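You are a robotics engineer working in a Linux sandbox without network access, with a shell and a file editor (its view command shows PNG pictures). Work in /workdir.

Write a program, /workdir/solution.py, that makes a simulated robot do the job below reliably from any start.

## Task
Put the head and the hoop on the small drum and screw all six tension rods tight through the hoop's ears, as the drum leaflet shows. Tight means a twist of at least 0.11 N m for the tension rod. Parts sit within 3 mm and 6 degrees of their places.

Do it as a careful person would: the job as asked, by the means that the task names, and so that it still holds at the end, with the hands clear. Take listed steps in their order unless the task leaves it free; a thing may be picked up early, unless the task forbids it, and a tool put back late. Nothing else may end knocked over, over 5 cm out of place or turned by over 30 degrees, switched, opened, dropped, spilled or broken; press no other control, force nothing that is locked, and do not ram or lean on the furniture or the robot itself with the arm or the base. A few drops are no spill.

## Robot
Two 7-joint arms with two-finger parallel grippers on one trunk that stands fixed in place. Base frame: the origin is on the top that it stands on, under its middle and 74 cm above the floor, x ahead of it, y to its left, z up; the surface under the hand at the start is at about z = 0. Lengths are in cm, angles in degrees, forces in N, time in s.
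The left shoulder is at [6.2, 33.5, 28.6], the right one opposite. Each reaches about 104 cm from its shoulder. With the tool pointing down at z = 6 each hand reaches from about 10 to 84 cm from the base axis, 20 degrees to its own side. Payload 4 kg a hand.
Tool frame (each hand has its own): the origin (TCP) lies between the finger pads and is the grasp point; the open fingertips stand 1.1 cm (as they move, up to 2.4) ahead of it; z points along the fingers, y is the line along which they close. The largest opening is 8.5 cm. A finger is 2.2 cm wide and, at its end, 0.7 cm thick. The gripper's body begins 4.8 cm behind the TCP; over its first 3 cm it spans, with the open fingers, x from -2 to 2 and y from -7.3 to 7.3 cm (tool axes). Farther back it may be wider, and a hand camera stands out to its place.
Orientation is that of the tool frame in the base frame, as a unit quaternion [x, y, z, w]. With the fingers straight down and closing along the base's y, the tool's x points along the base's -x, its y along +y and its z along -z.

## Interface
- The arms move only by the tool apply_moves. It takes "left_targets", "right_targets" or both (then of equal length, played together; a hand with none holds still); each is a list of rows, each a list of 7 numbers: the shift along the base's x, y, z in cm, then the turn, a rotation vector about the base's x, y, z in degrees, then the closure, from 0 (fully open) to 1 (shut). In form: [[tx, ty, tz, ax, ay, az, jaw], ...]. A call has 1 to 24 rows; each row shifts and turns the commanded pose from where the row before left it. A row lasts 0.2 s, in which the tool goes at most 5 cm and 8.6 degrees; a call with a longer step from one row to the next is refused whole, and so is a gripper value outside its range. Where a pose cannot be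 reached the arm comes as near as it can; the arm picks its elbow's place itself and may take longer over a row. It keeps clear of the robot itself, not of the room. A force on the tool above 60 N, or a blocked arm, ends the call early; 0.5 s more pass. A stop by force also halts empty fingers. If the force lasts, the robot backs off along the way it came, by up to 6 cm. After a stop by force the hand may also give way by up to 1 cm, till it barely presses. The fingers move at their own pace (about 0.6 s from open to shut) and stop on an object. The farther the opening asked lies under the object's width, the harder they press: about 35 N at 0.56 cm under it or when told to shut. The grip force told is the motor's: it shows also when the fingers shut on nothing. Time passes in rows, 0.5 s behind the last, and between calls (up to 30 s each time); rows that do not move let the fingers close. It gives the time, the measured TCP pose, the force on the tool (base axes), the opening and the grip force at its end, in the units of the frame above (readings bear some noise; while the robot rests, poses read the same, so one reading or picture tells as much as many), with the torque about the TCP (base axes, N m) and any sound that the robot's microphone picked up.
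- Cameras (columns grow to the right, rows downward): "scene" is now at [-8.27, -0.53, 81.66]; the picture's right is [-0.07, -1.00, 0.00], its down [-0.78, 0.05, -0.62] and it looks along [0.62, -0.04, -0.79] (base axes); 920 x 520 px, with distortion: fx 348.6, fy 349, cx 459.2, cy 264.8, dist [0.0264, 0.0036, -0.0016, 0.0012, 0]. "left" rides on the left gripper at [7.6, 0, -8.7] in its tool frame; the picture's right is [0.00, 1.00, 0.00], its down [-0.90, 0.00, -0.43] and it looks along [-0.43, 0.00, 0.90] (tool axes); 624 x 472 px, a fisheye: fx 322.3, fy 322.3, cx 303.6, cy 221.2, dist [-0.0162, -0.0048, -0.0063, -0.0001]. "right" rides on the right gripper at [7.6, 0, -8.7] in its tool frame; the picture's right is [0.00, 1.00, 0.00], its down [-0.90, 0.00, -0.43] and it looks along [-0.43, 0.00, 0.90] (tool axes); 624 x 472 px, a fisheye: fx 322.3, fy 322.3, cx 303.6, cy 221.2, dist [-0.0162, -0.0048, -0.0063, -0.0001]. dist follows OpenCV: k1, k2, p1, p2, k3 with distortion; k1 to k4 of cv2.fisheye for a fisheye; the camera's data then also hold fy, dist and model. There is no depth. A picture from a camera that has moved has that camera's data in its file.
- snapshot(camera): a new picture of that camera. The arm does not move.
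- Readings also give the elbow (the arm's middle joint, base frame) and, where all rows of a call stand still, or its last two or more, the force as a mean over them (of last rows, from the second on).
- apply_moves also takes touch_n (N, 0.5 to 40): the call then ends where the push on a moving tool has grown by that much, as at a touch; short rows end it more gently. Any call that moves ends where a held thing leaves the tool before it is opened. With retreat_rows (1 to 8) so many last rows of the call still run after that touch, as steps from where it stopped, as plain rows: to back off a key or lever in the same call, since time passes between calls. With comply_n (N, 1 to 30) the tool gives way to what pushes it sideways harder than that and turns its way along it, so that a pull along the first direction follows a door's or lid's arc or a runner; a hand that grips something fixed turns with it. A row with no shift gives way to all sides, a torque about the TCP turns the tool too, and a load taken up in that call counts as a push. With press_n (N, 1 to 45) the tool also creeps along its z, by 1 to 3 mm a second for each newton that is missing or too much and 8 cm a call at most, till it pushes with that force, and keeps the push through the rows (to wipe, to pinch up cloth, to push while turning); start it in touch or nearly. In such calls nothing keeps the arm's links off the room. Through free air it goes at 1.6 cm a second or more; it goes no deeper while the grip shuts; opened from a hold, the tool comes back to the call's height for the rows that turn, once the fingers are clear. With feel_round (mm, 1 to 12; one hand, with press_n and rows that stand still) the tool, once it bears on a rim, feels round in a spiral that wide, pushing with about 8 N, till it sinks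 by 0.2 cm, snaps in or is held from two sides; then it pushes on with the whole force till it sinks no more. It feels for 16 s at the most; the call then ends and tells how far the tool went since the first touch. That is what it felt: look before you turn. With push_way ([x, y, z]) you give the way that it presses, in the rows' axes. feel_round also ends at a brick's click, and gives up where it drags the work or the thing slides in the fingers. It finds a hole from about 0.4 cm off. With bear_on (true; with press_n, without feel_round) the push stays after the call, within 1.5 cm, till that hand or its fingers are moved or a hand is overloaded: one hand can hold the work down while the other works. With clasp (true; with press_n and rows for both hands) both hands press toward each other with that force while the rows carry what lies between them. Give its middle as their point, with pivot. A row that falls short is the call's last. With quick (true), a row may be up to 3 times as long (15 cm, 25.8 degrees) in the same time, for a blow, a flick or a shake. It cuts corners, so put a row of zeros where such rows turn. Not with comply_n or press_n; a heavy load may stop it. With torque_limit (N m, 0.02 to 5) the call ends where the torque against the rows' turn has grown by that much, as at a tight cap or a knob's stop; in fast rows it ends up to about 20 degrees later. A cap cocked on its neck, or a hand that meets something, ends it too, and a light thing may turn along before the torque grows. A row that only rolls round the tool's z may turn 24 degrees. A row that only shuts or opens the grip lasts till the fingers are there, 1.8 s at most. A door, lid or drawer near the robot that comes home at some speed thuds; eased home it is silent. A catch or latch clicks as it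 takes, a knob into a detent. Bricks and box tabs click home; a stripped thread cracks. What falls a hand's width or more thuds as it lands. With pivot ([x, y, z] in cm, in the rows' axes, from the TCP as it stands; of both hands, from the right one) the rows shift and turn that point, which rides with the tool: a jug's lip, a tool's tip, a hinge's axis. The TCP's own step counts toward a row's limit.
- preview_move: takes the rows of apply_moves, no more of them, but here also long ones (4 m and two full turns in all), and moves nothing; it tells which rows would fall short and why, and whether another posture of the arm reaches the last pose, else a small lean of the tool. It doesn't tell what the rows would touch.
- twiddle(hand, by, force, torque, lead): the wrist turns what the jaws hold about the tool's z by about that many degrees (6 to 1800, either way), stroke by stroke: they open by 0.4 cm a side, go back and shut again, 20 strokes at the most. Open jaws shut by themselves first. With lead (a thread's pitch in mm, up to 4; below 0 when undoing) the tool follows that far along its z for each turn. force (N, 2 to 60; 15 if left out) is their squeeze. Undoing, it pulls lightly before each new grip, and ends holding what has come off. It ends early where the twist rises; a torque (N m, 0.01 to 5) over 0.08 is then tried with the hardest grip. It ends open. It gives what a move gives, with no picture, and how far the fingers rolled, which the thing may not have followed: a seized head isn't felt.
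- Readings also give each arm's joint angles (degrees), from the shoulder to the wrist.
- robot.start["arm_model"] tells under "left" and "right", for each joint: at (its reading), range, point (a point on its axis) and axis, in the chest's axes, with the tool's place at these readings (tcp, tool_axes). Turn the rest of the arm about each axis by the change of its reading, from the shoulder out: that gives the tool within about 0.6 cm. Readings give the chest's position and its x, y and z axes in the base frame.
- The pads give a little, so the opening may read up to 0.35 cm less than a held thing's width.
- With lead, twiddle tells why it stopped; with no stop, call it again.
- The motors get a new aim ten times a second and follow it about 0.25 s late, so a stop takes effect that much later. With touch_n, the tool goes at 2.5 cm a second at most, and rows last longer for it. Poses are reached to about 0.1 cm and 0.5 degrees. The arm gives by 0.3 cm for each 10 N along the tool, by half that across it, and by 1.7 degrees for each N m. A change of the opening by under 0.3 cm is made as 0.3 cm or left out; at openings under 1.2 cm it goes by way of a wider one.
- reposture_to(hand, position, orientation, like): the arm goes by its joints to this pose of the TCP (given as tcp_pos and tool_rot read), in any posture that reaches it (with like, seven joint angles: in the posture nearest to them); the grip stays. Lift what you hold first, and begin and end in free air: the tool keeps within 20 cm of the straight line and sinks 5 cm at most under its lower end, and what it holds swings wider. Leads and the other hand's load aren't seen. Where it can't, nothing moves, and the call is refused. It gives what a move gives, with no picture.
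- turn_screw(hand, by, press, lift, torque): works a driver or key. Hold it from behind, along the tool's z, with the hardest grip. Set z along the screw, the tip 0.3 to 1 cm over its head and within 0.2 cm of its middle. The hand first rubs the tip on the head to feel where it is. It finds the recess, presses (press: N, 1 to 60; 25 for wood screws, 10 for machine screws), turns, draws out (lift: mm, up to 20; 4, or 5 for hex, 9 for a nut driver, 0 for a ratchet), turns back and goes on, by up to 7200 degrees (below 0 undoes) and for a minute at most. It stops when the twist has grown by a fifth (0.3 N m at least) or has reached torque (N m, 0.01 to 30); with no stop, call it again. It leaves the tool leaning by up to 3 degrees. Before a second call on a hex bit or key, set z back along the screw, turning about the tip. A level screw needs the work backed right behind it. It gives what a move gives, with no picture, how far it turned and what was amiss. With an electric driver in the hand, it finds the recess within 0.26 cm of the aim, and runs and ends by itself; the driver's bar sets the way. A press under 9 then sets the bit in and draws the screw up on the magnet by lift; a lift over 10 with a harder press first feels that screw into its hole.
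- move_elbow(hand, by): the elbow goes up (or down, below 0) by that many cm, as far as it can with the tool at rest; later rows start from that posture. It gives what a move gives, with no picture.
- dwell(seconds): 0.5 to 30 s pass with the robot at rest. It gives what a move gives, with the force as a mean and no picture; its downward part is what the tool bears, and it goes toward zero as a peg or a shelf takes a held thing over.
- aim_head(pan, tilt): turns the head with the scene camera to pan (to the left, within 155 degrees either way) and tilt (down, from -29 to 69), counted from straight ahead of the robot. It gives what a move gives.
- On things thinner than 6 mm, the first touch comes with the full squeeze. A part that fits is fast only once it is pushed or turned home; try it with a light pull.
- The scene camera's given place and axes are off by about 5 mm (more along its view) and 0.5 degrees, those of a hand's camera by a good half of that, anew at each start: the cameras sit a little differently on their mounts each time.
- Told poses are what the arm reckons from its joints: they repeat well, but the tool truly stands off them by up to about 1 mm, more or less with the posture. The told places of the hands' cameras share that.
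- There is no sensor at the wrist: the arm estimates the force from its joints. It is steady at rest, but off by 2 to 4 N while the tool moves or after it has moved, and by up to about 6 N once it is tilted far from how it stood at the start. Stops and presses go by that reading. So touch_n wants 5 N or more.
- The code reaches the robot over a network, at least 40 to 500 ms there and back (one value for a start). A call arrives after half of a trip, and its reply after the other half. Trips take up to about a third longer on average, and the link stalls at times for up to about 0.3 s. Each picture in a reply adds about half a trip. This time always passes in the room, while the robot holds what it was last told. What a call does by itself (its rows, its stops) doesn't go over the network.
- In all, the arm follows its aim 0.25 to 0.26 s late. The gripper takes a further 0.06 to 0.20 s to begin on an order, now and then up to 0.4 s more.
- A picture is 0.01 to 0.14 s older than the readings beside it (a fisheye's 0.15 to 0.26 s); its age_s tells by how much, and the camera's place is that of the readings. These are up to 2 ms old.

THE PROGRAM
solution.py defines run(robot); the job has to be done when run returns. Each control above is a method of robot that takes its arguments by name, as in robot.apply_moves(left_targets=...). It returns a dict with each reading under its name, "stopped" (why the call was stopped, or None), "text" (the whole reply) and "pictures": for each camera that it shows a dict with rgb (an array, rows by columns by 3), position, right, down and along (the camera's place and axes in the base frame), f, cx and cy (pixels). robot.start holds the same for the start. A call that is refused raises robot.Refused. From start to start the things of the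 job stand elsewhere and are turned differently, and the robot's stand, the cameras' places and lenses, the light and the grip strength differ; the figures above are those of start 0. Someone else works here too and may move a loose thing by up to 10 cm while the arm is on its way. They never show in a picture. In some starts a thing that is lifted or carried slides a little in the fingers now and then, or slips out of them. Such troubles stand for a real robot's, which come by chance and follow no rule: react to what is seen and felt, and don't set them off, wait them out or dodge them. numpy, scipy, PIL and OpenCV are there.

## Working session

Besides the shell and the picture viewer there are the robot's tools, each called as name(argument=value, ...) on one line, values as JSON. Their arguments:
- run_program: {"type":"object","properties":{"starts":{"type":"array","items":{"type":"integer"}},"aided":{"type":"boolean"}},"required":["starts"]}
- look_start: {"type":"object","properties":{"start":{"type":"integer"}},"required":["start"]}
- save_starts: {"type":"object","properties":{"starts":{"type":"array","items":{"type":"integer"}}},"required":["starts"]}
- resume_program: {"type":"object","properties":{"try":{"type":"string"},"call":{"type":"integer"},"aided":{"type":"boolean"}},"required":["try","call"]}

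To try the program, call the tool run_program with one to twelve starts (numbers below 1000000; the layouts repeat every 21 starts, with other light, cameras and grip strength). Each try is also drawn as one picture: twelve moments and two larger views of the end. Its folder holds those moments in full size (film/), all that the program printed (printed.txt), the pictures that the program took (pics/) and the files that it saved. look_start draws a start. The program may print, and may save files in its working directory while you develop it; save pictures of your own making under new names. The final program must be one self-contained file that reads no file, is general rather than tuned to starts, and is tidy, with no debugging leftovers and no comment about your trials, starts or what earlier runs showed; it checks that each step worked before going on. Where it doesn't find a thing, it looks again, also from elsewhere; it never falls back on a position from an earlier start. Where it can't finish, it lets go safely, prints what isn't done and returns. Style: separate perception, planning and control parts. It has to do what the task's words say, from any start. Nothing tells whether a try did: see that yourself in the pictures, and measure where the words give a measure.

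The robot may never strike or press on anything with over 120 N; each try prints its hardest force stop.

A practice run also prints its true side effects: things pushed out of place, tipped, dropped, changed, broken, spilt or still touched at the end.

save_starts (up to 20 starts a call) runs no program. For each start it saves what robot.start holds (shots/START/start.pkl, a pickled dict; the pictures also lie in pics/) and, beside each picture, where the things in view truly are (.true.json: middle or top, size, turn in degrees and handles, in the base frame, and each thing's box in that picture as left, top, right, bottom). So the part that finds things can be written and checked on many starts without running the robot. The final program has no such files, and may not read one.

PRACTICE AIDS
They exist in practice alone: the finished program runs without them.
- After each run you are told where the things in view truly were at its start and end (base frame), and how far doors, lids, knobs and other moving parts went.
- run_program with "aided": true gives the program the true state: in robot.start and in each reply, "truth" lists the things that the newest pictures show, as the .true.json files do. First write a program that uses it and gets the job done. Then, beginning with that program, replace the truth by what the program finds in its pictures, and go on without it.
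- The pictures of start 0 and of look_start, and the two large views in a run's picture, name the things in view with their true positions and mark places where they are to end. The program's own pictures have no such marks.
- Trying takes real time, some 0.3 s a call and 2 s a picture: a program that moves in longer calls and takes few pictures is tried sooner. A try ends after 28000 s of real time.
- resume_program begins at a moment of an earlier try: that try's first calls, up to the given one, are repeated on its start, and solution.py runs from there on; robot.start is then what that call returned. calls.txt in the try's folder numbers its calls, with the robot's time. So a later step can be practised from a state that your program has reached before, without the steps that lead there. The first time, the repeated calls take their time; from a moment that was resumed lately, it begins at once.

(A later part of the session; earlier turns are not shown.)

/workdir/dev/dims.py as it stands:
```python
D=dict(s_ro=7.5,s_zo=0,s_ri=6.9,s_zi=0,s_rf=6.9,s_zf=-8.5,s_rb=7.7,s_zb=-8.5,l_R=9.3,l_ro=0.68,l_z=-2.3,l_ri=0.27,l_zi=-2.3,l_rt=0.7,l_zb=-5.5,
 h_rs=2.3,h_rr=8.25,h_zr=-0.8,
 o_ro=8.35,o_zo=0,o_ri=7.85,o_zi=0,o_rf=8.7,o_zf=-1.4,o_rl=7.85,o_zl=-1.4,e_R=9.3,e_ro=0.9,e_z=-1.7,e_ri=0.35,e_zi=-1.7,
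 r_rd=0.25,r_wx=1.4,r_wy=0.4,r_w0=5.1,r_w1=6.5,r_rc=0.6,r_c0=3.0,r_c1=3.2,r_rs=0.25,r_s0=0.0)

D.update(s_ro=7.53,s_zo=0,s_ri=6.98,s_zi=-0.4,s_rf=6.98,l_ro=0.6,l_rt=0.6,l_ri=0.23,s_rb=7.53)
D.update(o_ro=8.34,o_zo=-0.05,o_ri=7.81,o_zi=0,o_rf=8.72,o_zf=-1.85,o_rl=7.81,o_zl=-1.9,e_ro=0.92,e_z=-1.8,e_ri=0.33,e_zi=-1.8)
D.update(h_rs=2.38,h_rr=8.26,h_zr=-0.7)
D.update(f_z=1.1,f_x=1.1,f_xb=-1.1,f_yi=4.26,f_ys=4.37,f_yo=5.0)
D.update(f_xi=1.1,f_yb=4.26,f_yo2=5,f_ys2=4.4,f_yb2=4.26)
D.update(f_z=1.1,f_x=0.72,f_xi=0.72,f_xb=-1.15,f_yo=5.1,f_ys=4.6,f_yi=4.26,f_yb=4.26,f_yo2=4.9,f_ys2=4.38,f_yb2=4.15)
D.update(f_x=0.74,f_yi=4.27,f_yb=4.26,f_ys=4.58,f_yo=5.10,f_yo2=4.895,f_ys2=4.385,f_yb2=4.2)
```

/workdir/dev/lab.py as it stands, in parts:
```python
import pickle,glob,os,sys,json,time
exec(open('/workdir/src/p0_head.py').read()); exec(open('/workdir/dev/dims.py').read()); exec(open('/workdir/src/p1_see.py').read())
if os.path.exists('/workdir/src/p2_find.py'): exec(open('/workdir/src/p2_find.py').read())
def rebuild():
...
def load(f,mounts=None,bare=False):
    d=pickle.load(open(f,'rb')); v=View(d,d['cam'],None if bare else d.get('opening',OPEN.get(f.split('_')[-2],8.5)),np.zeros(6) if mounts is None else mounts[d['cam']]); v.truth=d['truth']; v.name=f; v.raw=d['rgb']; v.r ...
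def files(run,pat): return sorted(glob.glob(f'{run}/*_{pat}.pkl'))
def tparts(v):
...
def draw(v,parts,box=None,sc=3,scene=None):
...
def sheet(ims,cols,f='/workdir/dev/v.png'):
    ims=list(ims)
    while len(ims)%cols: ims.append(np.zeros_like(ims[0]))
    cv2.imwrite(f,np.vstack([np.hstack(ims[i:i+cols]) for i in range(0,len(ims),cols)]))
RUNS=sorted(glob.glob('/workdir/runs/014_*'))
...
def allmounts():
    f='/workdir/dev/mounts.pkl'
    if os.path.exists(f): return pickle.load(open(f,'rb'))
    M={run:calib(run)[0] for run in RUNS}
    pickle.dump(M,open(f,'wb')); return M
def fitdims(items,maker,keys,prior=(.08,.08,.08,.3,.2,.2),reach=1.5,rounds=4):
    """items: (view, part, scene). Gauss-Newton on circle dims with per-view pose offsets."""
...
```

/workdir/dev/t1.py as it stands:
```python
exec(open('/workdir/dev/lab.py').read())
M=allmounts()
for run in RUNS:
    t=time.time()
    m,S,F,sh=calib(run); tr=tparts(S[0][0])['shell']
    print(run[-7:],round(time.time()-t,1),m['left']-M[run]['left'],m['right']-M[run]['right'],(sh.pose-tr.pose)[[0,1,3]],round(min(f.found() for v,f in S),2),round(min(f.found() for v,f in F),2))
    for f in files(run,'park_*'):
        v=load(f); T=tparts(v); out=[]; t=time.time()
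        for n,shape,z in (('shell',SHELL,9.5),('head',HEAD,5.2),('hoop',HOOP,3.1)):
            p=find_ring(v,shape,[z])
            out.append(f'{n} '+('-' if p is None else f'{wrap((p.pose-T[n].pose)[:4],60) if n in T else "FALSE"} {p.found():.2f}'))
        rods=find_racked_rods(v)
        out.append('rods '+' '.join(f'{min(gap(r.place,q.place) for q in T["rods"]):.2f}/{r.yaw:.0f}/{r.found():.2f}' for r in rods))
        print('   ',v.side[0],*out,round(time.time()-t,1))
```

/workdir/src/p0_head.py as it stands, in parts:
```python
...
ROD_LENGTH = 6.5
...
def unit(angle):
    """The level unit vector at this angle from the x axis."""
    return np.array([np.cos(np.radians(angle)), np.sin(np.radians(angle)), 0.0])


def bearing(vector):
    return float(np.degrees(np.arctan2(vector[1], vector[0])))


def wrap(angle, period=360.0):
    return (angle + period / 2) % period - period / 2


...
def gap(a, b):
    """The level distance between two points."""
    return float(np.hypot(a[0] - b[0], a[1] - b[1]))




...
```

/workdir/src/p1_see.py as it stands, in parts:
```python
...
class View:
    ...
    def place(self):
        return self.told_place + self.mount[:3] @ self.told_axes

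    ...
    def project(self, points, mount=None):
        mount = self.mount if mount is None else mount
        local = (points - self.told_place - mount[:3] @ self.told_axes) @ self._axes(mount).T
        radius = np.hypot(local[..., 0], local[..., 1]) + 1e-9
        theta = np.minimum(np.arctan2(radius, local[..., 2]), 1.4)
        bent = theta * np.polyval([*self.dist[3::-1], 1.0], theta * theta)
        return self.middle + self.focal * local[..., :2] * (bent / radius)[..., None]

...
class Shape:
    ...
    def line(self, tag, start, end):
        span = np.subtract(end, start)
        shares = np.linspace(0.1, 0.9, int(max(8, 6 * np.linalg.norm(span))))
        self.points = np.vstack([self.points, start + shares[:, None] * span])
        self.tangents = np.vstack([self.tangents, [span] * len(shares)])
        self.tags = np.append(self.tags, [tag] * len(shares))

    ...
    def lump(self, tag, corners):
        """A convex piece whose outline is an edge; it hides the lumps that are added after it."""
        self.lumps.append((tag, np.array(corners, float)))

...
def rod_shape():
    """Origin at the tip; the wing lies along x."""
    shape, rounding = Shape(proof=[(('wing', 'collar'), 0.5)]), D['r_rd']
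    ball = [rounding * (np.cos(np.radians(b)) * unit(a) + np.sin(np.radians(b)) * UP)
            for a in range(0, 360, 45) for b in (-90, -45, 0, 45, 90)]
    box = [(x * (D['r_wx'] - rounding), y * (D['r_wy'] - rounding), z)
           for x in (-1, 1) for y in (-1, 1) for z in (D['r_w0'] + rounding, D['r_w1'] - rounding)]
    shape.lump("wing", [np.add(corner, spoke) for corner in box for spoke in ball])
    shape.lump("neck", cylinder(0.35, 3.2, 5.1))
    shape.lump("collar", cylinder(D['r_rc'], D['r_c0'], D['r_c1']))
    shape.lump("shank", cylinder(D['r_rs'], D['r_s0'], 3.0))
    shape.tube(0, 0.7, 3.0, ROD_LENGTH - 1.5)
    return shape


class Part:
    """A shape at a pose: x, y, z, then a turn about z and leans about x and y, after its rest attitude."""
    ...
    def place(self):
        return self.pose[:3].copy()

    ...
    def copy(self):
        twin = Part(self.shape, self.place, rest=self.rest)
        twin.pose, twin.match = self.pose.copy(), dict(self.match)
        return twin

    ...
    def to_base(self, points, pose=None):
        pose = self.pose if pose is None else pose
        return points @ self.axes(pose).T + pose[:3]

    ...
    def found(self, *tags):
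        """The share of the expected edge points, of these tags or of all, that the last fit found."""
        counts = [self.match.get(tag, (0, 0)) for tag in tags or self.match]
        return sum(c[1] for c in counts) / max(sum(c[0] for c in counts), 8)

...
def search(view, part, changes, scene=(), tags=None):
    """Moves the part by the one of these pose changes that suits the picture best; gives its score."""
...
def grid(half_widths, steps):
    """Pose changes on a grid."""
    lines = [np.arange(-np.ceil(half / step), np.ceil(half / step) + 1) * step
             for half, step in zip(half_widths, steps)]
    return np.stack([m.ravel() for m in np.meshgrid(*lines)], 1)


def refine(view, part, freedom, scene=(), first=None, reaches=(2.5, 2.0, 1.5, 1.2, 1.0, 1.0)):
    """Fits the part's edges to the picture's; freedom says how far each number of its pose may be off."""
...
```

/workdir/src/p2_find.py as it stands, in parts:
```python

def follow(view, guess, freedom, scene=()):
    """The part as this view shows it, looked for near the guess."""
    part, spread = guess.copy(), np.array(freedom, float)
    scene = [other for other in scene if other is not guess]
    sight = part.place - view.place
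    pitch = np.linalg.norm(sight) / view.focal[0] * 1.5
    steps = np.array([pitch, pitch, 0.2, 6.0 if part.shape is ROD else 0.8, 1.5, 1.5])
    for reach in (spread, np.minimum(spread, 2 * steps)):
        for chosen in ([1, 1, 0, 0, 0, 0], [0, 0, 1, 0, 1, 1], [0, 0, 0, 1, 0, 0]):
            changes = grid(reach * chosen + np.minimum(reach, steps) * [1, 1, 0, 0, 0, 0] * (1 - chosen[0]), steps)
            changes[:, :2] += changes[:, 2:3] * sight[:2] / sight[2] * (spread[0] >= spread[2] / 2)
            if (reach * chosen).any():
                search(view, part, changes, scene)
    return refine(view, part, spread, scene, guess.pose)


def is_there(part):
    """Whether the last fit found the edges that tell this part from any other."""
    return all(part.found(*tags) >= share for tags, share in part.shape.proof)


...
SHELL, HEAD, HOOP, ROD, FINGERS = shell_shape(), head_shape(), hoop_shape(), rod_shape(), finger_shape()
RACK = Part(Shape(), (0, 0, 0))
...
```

```bash
cd /workdir; python3 - <<'E'
s=open('src/p2_find.py').read()
i=s.index('def follow'); j=s.index('def is_there')
s=s[:i]+'''def follow(view, guess, freedom, scene=()):
    """The part as this view shows it; freedom says how far from the guess each number of its pose may be."""
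    part, spread = guess.copy(), np.array(freedom, float)
    scene = [other for other in scene if other is not guess]
    sight = part.place - view.place
    pitch = 1.5 * np.linalg.norm(sight) / view.focal[0]
    steps = np.array([pitch, pitch, 0.25, 5.0 if part.shape is ROD else 0.8, 1.5, 1.5])
    close = np.minimum(spread, steps) * [1, 1, 1, 1, 0, 0]
    on_a_level = spread[2] == 0
    for chosen in ([1, 1, 1, on_a_level, 0, 0], [0, 0, 0, 1, 0, 0], [0, 0, 0, 0, 1, 1]):
        if (spread * chosen).any():
            changes = grid(np.where(chosen, spread, close * [1, 1, 1, 0, 0, 0]), steps)
            if spread[0] > spread[2] / 4:
                changes[:, :2] += changes[:, 2:3] * sight[:2] / sight[2]
            search(view, part, changes, scene)
    return refine(view, part, spread, scene, guess.pose)


'''+s[j:]
open('src/p2_find.py','w').write(s)
E
python3 dev/t1.py | cut -c1-220 | head -24
```

```text
start10 9.9 [ 0.02  0.    0.    0.    0.07 -0.05] [ 0.06 -0.02  0.04  0.02  0.16 -0.23] [ 0.06 -0.03  0.21] 0.93 0.9
    l shell [-0.31  0.49 -0.32  0.02] 0.88 head [-0.74 -1.13 -1.35  0.  ] 0.72 hoop [-0.28  0.58 -0.17  0.05] 0.94 rods 0.72/0/0.90 0.74/0/0.79 0.60/0/0.80 1.2
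    r shell [ 0.19  0.14  0.46 -0.07] 0.89 head [0.19 0.15 0.41 0.  ] 0.85 hoop - rods 0.34/0/0.85 0.25/-0/0.84 0.41/0/0.81 1.6
start11 9.0 [-0.   -0.    0.    0.   -0.01  0.02] [-0.  0. -0. -0. -0.  0.] [-0.01  0.03  0.12] 0.91 0.92
    l shell [-0.15  0.32 -0.02  0.08] 0.89 head - hoop [-0.22  0.26 -0.17  0.03] 0.92 rods 0.33/-0/0.86 0.37/1/0.91 0.38/1/0.92 1.2
    r shell [ 0.01  0.01 -0.3  -0.3 ] 0.88 head [-0.09  0.07 -0.44  0.  ] 0.92 hoop - rods 0.07/0/0.87 0.13/6/0.55 0.09/-0/0.74 1.8
start12 9.1 [ 0.  0. -0. -0.  0. -0.] [-0.  0. -0.  0. -0.  0.] [0.05 0.02 0.2 ] 0.92 0.92
    l shell [0.54 0.26 0.57 0.15] 0.86 head - hoop [0.46 0.23 0.48 0.22] 0.89 rods 0.58/-0/0.81 0.64/0/0.85 0.56/0/0.79 1.2
    r shell [0.12 0.19 0.31 0.07] 0.90 head [0.13 0.23 0.12 0.  ] 0.86 hoop - rods 0.30/0/0.93 0.21/-0/0.86 0.34/0/0.85 1.5
start13 9.4 [-0. -0.  0.  0. -0.  0.] [-0.    0.   -0.   -0.   -0.01  0.01] [0.08 0.07 0.13] 0.92 0.94
    l shell [-0.11  0.25 -0.27 -0.01] 0.88 head - hoop [-0.11  0.29 -0.22  0.01] 0.90 rods 0.25/-1/0.83 0.27/0/0.78 0.35/-0/0.69 1.2
    r shell [ 0.43 -0.1   0.67 -0.08] 0.88 head [ 0.45 -0.09  0.65  0.  ] 0.88 hoop - rods 0.53/-0/0.93 0.58/-0/0.83 0.55/0/0.83 1.6
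start14 7.9 [-0.  0. -0. -0. -0.  0.] [-0.  0. -0. -0. -0.  0.] [ 0.01 -0.    0.07] 0.92 0.92
    l shell [-0.01  0.07 -0.28  0.06] 0.87 head - hoop [ 0.02  0.15 -0.09  0.02] 0.94 rods 0.11/0/0.83 0.09/0/0.79 0.12/-0/0.79 1.0
    r shell [ 0.34  0.01 -0.11  0.03] 0.91 head [ 0.33  0.03 -0.26  0.  ] 0.82 hoop - rods 0.34/-0/0.86 0.33/0/0.85 0.37/-0/0.78 1.4
start15 8.3 [-0. -0. -0.  0. -0.  0.] [-0.  0. -0. -0.  0.  0.] [ 0.    0.03 -0.05] 0.94 0.89
    l shell [0.47 0.09 0.64 0.1 ] 0.90 head - hoop [0.46 0.14 0.7  0.05] 0.92 rods 0.52/0/0.98 0.61/-0/0.87 0.58/-0/0.94 1.1
    r shell [-0.18  0.21  0.05 -0.21] 0.91 head [-0.26  0.27 -0.11  0.  ] 0.88 hoop - rods 0.30/0/0.86 0.53/8/0.67 0.36/-1/0.74 1.2
start17 8.0 [ 0. -0. -0.  0.  0.  0.] [-0.  0. -0. -0. -0.  0.] [ 0.    0.03 -0.12] 0.9 0.91
    l shell [ 0.49 -0.22  0.3  -0.01] 0.85 head - hoop [ 0.5  -0.21  0.32  0.  ] 0.91 rods 0.58/0/0.83 0.62/0/0.89 0.69/0/0.80 1.8
    r shell [ 0.4   0.37  0.51 -0.48] 0.90 head [0.19 0.38 0.44 0.  ] 0.85 hoop - rods 0.40/-0/0.93 0.24/-1/0.93 0.56/-0/0.93 1.7
_start3 8.9 [-0.  0. -0. -0. -0.  0.] [ 0.  0. -0. -0.  0. -0.] [-0.01  0.1   0.08] 0.93 0.88
    l shell [ 0.09  0.03 -0.21  0.21] 0.87 head - hoop [-0.01  0.05 -0.17  0.2 ] 0.91 rods 1.04/-2/0.67 0.07/-0/0.90 0.10/1/0.85 1.4
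    r shell [0.42 0.02 0.63 0.2 ] 0.86 head [0.52 0.01 0.61 0.  ] 0.91 hoop - rods 0.57/-0/0.94 0.53/8/0.72 0.66/1/0.85 1.8
```

```bash
cd /workdir; cat > dev/t10.py <<'E'
exec(open('/workdir/dev/lab.py').read())
M=allmounts(); ims=[]; rng=np.random.default_rng(0)
for tag in ('rack','rodlook','rodup'):
    E=[]
    for ri,run in enumerate(RUNS):
        for k,f in enumerate(files(run,tag+'_*')):
            v=load(f,M[run]); T=tparts(v)
            rs=[r for r in T['rods'] if r.place[2]<2]
            t=min(rs,key=lambda r:gap(r.place,v.tcp)); g=t.copy(); g.pose[:2]+=rng.uniform(-.4,.4,2); g.pose[3]+=rng.uniform(-8,8)
            p=follow(v,g,[.6,.6,0,12,0,0],[RACK]); E.append([*(p.pose-t.pose)[[0,1,3]],p.found()])
            if k==ri%6 and ri<8:
                c=v.project(t.place+[0,0,5.5]).astype(int); y=max(c[1]-40,0); ims.append(draw(v,[p],(c[0]-20,y,c[0]+20,y+80),6,scene=[RACK]))
    E=np.array(E); print(tag,E.mean(0),E.std(0),np.abs(E).max(0),np.sort(E[:,3])[:5])
sheet(ims,8)
E
python3 dev/t10.py
```

```text
rack [0.1  0.1  0.2  0.84] [0.11 0.2  2.14 0.09] [0.34 0.94 7.46 1.  ] [0.54 0.57 0.59 0.67 0.69]
rodlook [0.03 0.05 0.01 0.76] [0.1  0.09 1.03 0.09] [0.3  0.22 3.69 0.97] [0.49 0.52 0.53 0.55 0.6 ]
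rodup [ 0.09  0.05 -0.07  0.69] [0.08 0.08 1.22 0.09] [0.24 0.25 3.23 0.86] [0.47 0.48 0.49 0.55 0.56]
```

View /workdir/dev/v.png

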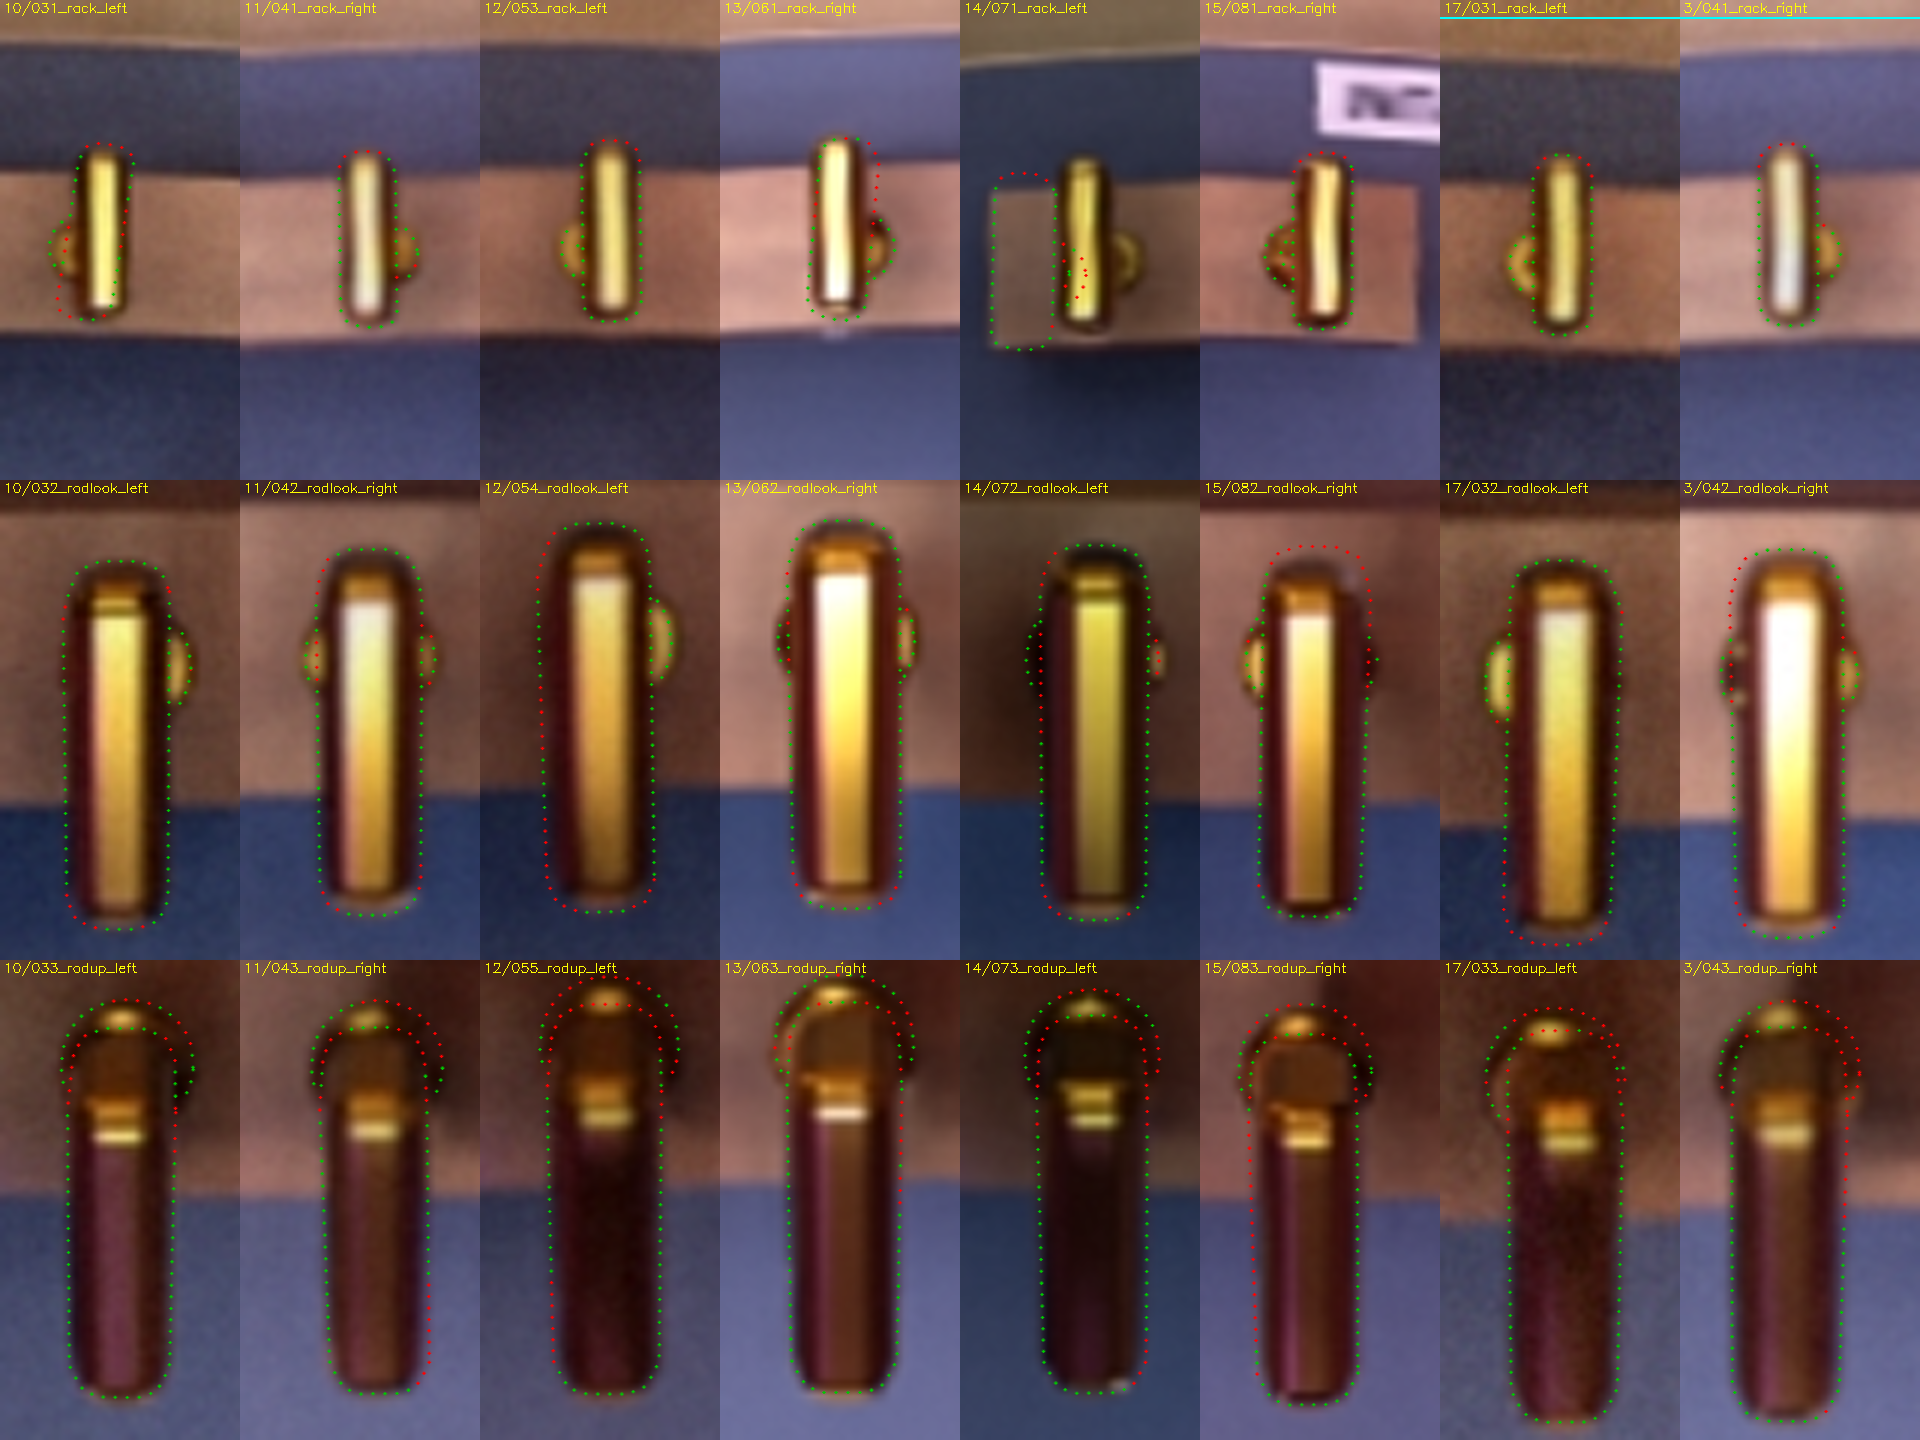

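```bash
cd /workdir; python3 - <<'E'
s=open('src/p1_see.py').read()
s=s.replace('''    shape.lump("wing",''','''    for sign in (1, -1):
        shape.line("facet", (-D['r_fx'], sign * D['r_fy'], ROD_LENGTH), (D['r_fx'], sign * D['r_fy'], ROD_LENGTH))
        shape.line("end", (sign * D['r_fx'], -0.2, ROD_LENGTH), (sign * D['r_fx'], 0.2, ROD_LENGTH))
        shape.line("gleam", (sign * D['r_gx'], -0.2, ROD_LENGTH - 0.05), (sign * D['r_gx'], 0.2, ROD_LENGTH - 0.05))
    shape.lump("wing",''')
s=s.replace("(('wing', 'collar'), 0.5)","(('wing', 'facet', 'collar'), 0.5)")
open('src/p1_see.py','w').write(s)
E
cat >> dev/dims.py <<'E'
D.update(r_fx=1.17,r_fy=0.19,r_gx=1.27,r_wy=0.38,r_wx=1.37,r_rd=0.3)
E
cat > dev/t11.py <<'E'
exec(open('/workdir/dev/lab.py').read())
M=allmounts(); items=[]
for run in RUNS:
    for tag in ('rodlook','rodup'):
        for f in files(run,tag+'_*')[:4]:
            v=load(f,M[run]); T=tparts(v); rs=[r for r in T['rods'] if r.place[2]<2]
            t=min(rs,key=lambda r:gap(r.place,v.tcp)); items.append((v,follow(v,t,[.3,.3,0,2,0,0],[RACK]),[RACK]))
fitdims(items,rod_shape,['r_fx','r_fy','r_gx'],prior=(.03,.03,0,.3,0,0),rounds=5,reach=1.0)
ims=[]
for ri,run in enumerate(RUNS[:8]):
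  for tag in ('rodlift','drumlook','earlook'):
    f=files(run,tag+'_*')[ri%6]; v=load(f,M[run]); T=tparts(v)
    g=Part(ROD,v.tcp+v.tool.apply([0,0,7.1]),rest=v.tool.as_matrix()@np.diag([-1,1,-1]))
    p=follow(v,g,[.15,.15,.5,0,0,0]); c=v.project(g.place).astype(int); ims.append(draw(v,[p],(c[0]-20,c[1]-15,c[0]+20,c[1]+65),6))
sheet(ims[0::3]+ims[1::3]+ims[2::3],8)
E
python3 dev/t11.py
```

```text
{'r_fx': 1.155, 'r_fy': 0.174, 'r_gx': 1.267}
{'r_fx': 1.153, 'r_fy': 0.174, 'r_gx': 1.266}
  facet 2496 found 0.85 mad 0.24 contrast 37.0
  end 1536 found 0.85 mad 0.39 contrast 48.0
  gleam 1536 found 0.68 mad 0.52 contrast 36.0
 pose offsets mean [0. 0. 0. 0. 0. 0.] std [0.01 0.01 0.   0.01 0.   0.  ]
```

View /workdir/dev/v.png

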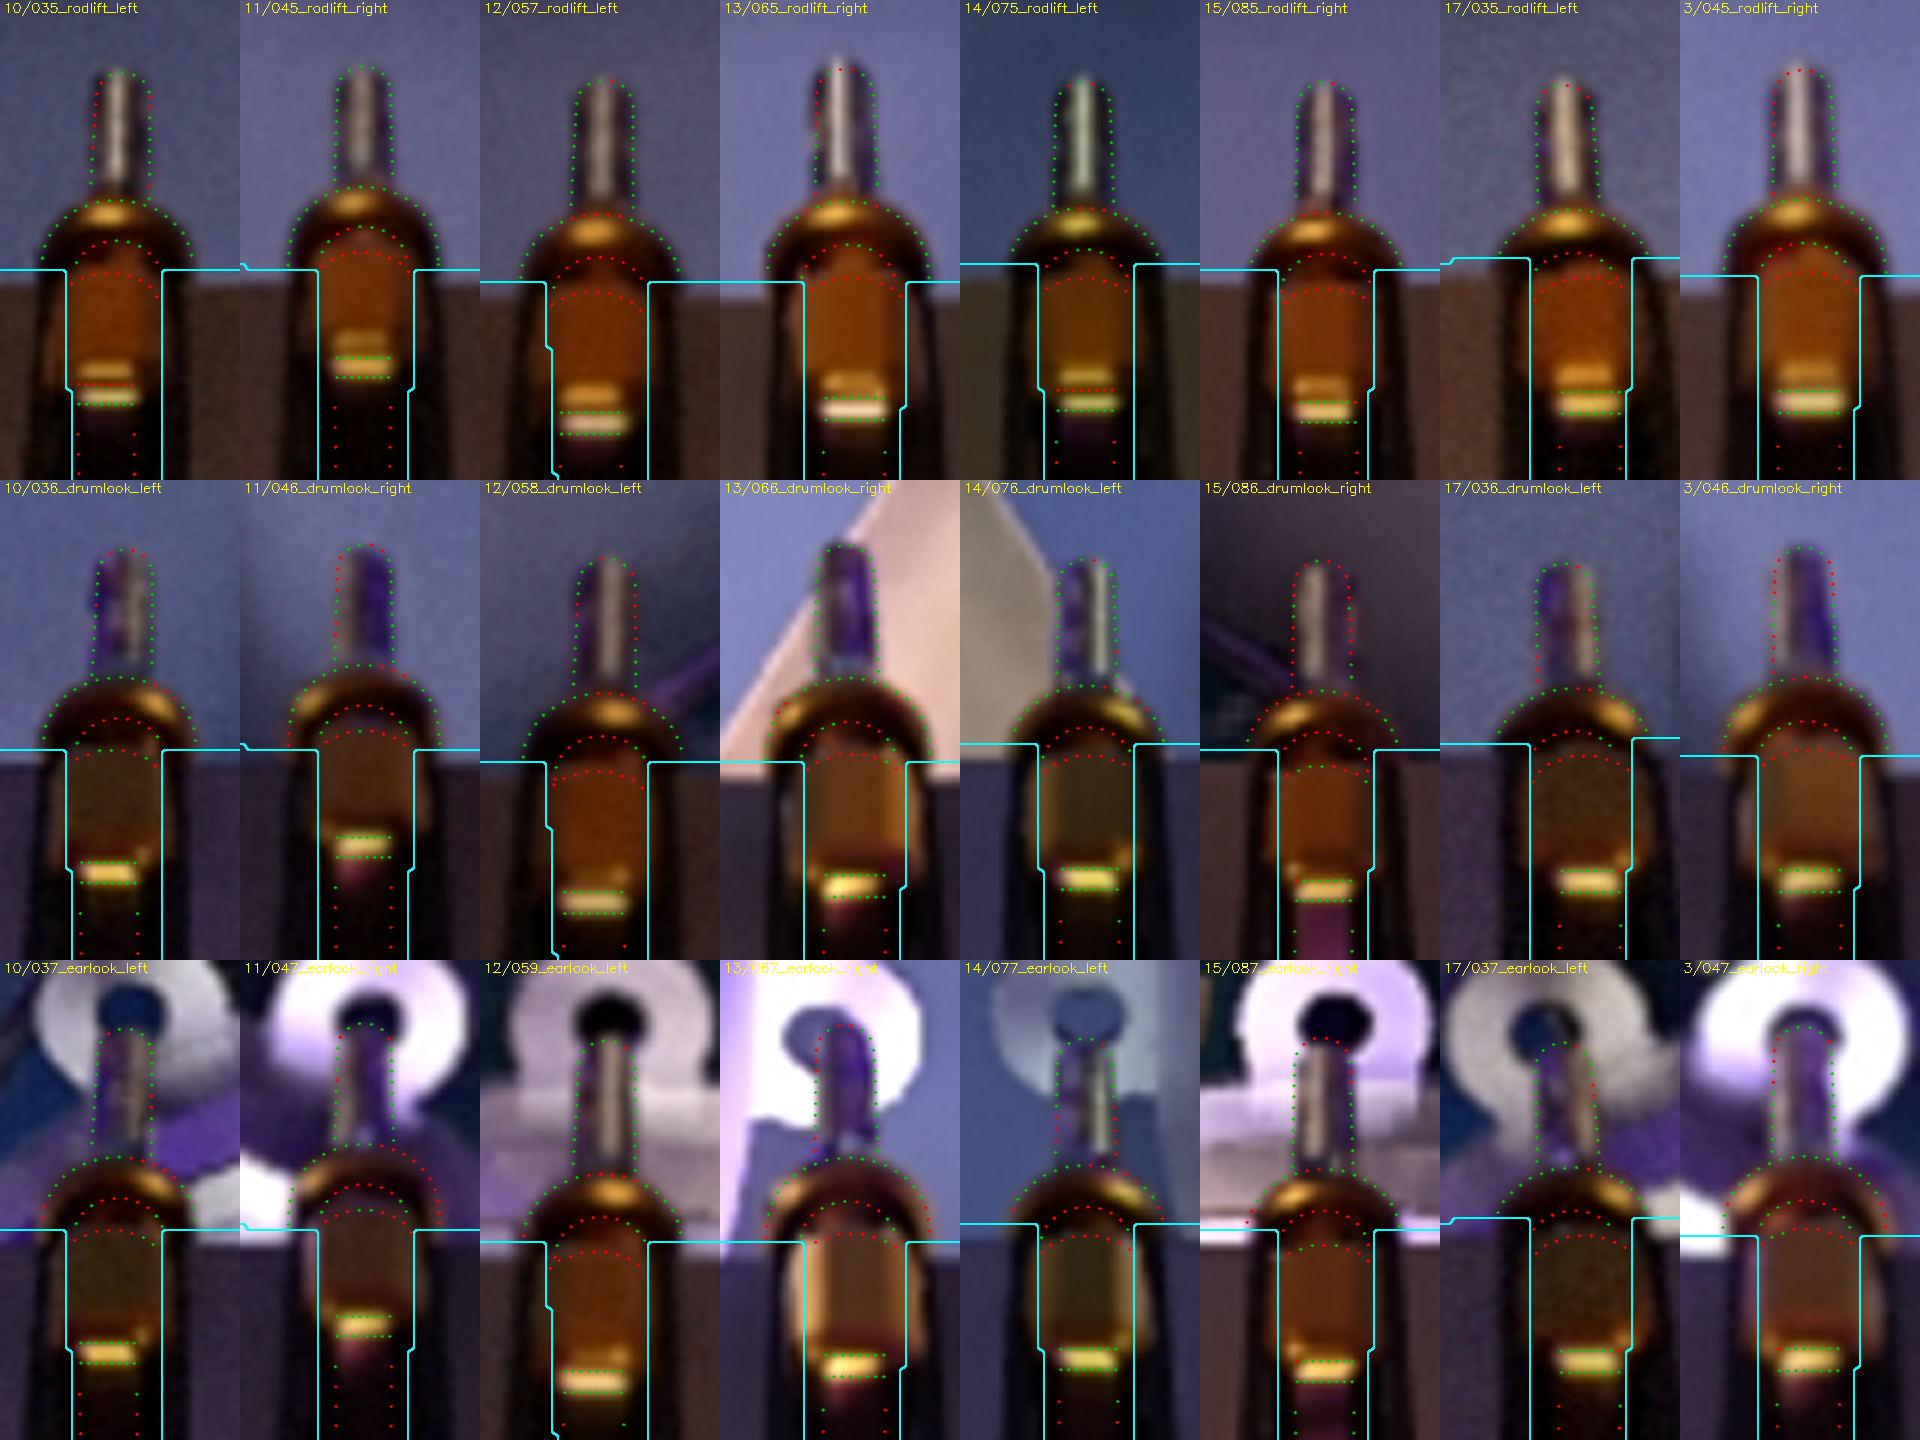

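```bash
cd /workdir; sed -i '/shape.lump("neck"/d' src/p1_see.py; cat >> dev/dims.py <<'E'
D.update(r_fx=1.155,r_fy=0.175,r_gx=1.27)
E
cat > dev/t12.py <<'E'
exec(open('/workdir/dev/lab.py').read())
M=allmounts(); E=[]; H=[]; L=[]; rng=np.random.default_rng(1)
for ri,run in enumerate(RUNS):
  for k in range(6):
    row=[]
    for tag in ('rodlift','drumlook','earlook'):
        f=files(run,tag+'_*')[k]; v=load(f,M[run]); T=tparts(v)
        g=Part(ROD,v.tcp+v.tool.apply([0,0,7.1]),rest=v.tool.as_matrix()@np.diag([-1,1,-1]))
        p=follow(v,g,[.15,.15,.7,0,0,0]); row+=[*v.tool.inv().apply(p.place-v.tcp),p.found('shank'),p.found('collar'),p.found('end','gleam')]
        if tag!='rodlift':
            g=T['hoop'].copy(); g.pose[:2]+=rng.uniform(-.3,.3,2); g.pose[3]+=rng.uniform(-2,2)
            h=follow(v,g,[.5,.5,0,3,0,0],[p,T['head']]); a=min(range(0,360,60),key=lambda a:gap(h.to_base(9.3*unit(a)),v.tcp+4*unit(bearing(v.tcp-v.place))*(tag=='drumlook')))
            e=h.to_base(9.3*unit(a))-T['hoop'].to_base(9.3*unit(a))
            H.append([tag=='earlook',*e[:2],h.yaw-T['hoop'].yaw,h.found('top','top_in'),h.found('ear','eye')])
            if tag=='drumlook':
                g=Part(SHELL,[*h.place[:2],9.5],h.yaw); s=follow(v,g,[.2,.2,0,1.5,0,0],[p,T['head'],h])
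                ts=T['shell']; ts.pose[3]=h.yaw+wrap(ts.yaw-h.yaw,60)
                d=s.to_base(9.3*unit(a))-h.to_base(9.3*unit(a)); td=ts.to_base(9.3*unit(a))-T['hoop'].to_base(9.3*unit(a))
                L.append([*d[:2],*td[:2],s.found('lug','bore'),s.match.get('bore',(0,0))[0]])
    E.append(row)
    if np.ptp(row[2::6])>0.15 or abs(row[2]-7.1)>0.25: print(run[-7:],k,np.round(row,2))
E=np.array(E); print('mean',E.mean(0)); print('std',E.std(0)); print('min',E.min(0)); print('d',(E[:,6:9]-E[:,:3]).std(0),(E[:,12:15]-E[:,6:9]).std(0))
H=np.array(H,float)
for t in (0,1): x=H[H[:,0]==t,1:]; print('hoop',t,x.mean(0),x.std(0),np.abs(x).max(0),x.min(0))
L=np.array(L); print('lug-ear meas/true std',L.std(0),'err',(L[:,:2]-L[:,2:4]).std(0),np.abs(L[:,:2]-L[:,2:4]).max(0),'max true',np.hypot(*L[:,2:4].T).max(),np.sort(L[:,4])[:8])
E
python3 dev/t12.py
```

```text
start10 5 [-0.03 -0.03  7.13  0.96  1.    0.75 -0.07 -0.03  7.19  0.6   0.95  0.91  0.08 -0.03  6.97  0.88  0.9   1.  ]
start11 0 [-0.18  0.01  7.31  0.96  0.78  0.75 -0.07  0.02  7.48  0.88  0.86  0.31 -0.13  0.    7.53  0.7   1.    0.69]
start11 1 [-0.08 -0.01  7.43  1.    1.    0.75  0.   -0.01  7.34  0.62  0.68  0.81 -0.01 -0.01  7.35  0.83  0.55  0.84]
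start11 5 [-0.18 -0.03  7.21  0.83  1.    0.75 -0.14 -0.01  7.19  0.67  0.78  0.94 -0.04 -0.02  7.03  0.92  0.71  1.  ]
start14 5 [-0.01 -0.01  6.98  0.74  0.81  0.56 -0.09 -0.01  7.08  0.17  0.75  0.84  0.03 -0.02  6.93  0.91  0.76  0.81]
start15 3 [-0.06 -0.01  7.5   0.83  0.95  0.56  0.01 -0.01  7.42  0.74  1.    0.81 -0.02 -0.01  7.49  0.96  0.83  0.88]
start17 3 [-0.02 -0.    7.39  0.96  0.79  0.62 -0.04  0.    7.4   0.7   1.    0.97 -0.05 -0.    7.42  0.93  0.79  0.97]
start17 5 [-0.04 -0.01  7.08  0.89  0.8   0.69 -0.09 -0.01  7.31  0.65  0.57  0.97 -0.11 -0.01  7.36  0.89  0.86  1.  ]
_start7 0 [-0.22 -0.01  7.38  0.92  0.94  0.75 -0.12  0.01  7.24  0.79  1.    0.88 -0.15  0.    7.28  0.7   0.88  0.94]
_start7 5 [-0.25  0.01  7.13  0.83  1.    0.75 -0.24 -0.02  7.14  0.46  1.    0.75 -0.09 -0.02  6.92  0.92  0.73  0.78]
_start8 2 [-0.   -0.01  7.11  0.96  0.67  0.69 -0.13 -0.01  7.22  0.52  0.94  0.91 -0.15  0.    7.27  0.83  0.82  0.75]
mean [-0.08 -0.01  7.18  0.89  0.88  0.75 -0.07 -0.01  7.17  0.75  0.89  0.87 -0.06 -0.01  7.16  0.83  0.8   0.86]
std [0.07 0.01 0.1  0.12 0.1  0.12 0.07 0.01 0.1  0.18 0.11 0.1  0.06 0.01 0.12 0.1  0.14 0.09]
min [-0.25 -0.04  6.94  0.5   0.56  0.5  -0.27 -0.05  6.97  0.17  0.47  0.31 -0.22 -0.03  6.92  0.5   0.26  0.56]
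d [0.04 0.01 0.06] [0.05 0.01 0.07]
hoop 0 [ 0.    0.05 -0.04  0.71  0.89] [0.11 0.11 0.34 0.12 0.11] [0.28 0.28 0.84 0.98 1.  ] [-0.28 -0.24 -0.63  0.46  0.52]
hoop 1 [ 0.03  0.03 -0.01  0.69  0.8 ] [0.11 0.08 0.33 0.13 0.15] [0.39 0.2  1.02 0.89 1.  ] [-0.18 -0.15 -0.53  0.42  0.43]
lug-ear meas/true std [0.06 0.05 0.07 0.06 0.08 4.34] err [0.05 0.05] [0.17 0.14] max true 0.22982985789616675 [0.54 0.57 0.57 0.6  0.61 0.61 0.62 0.63]
```

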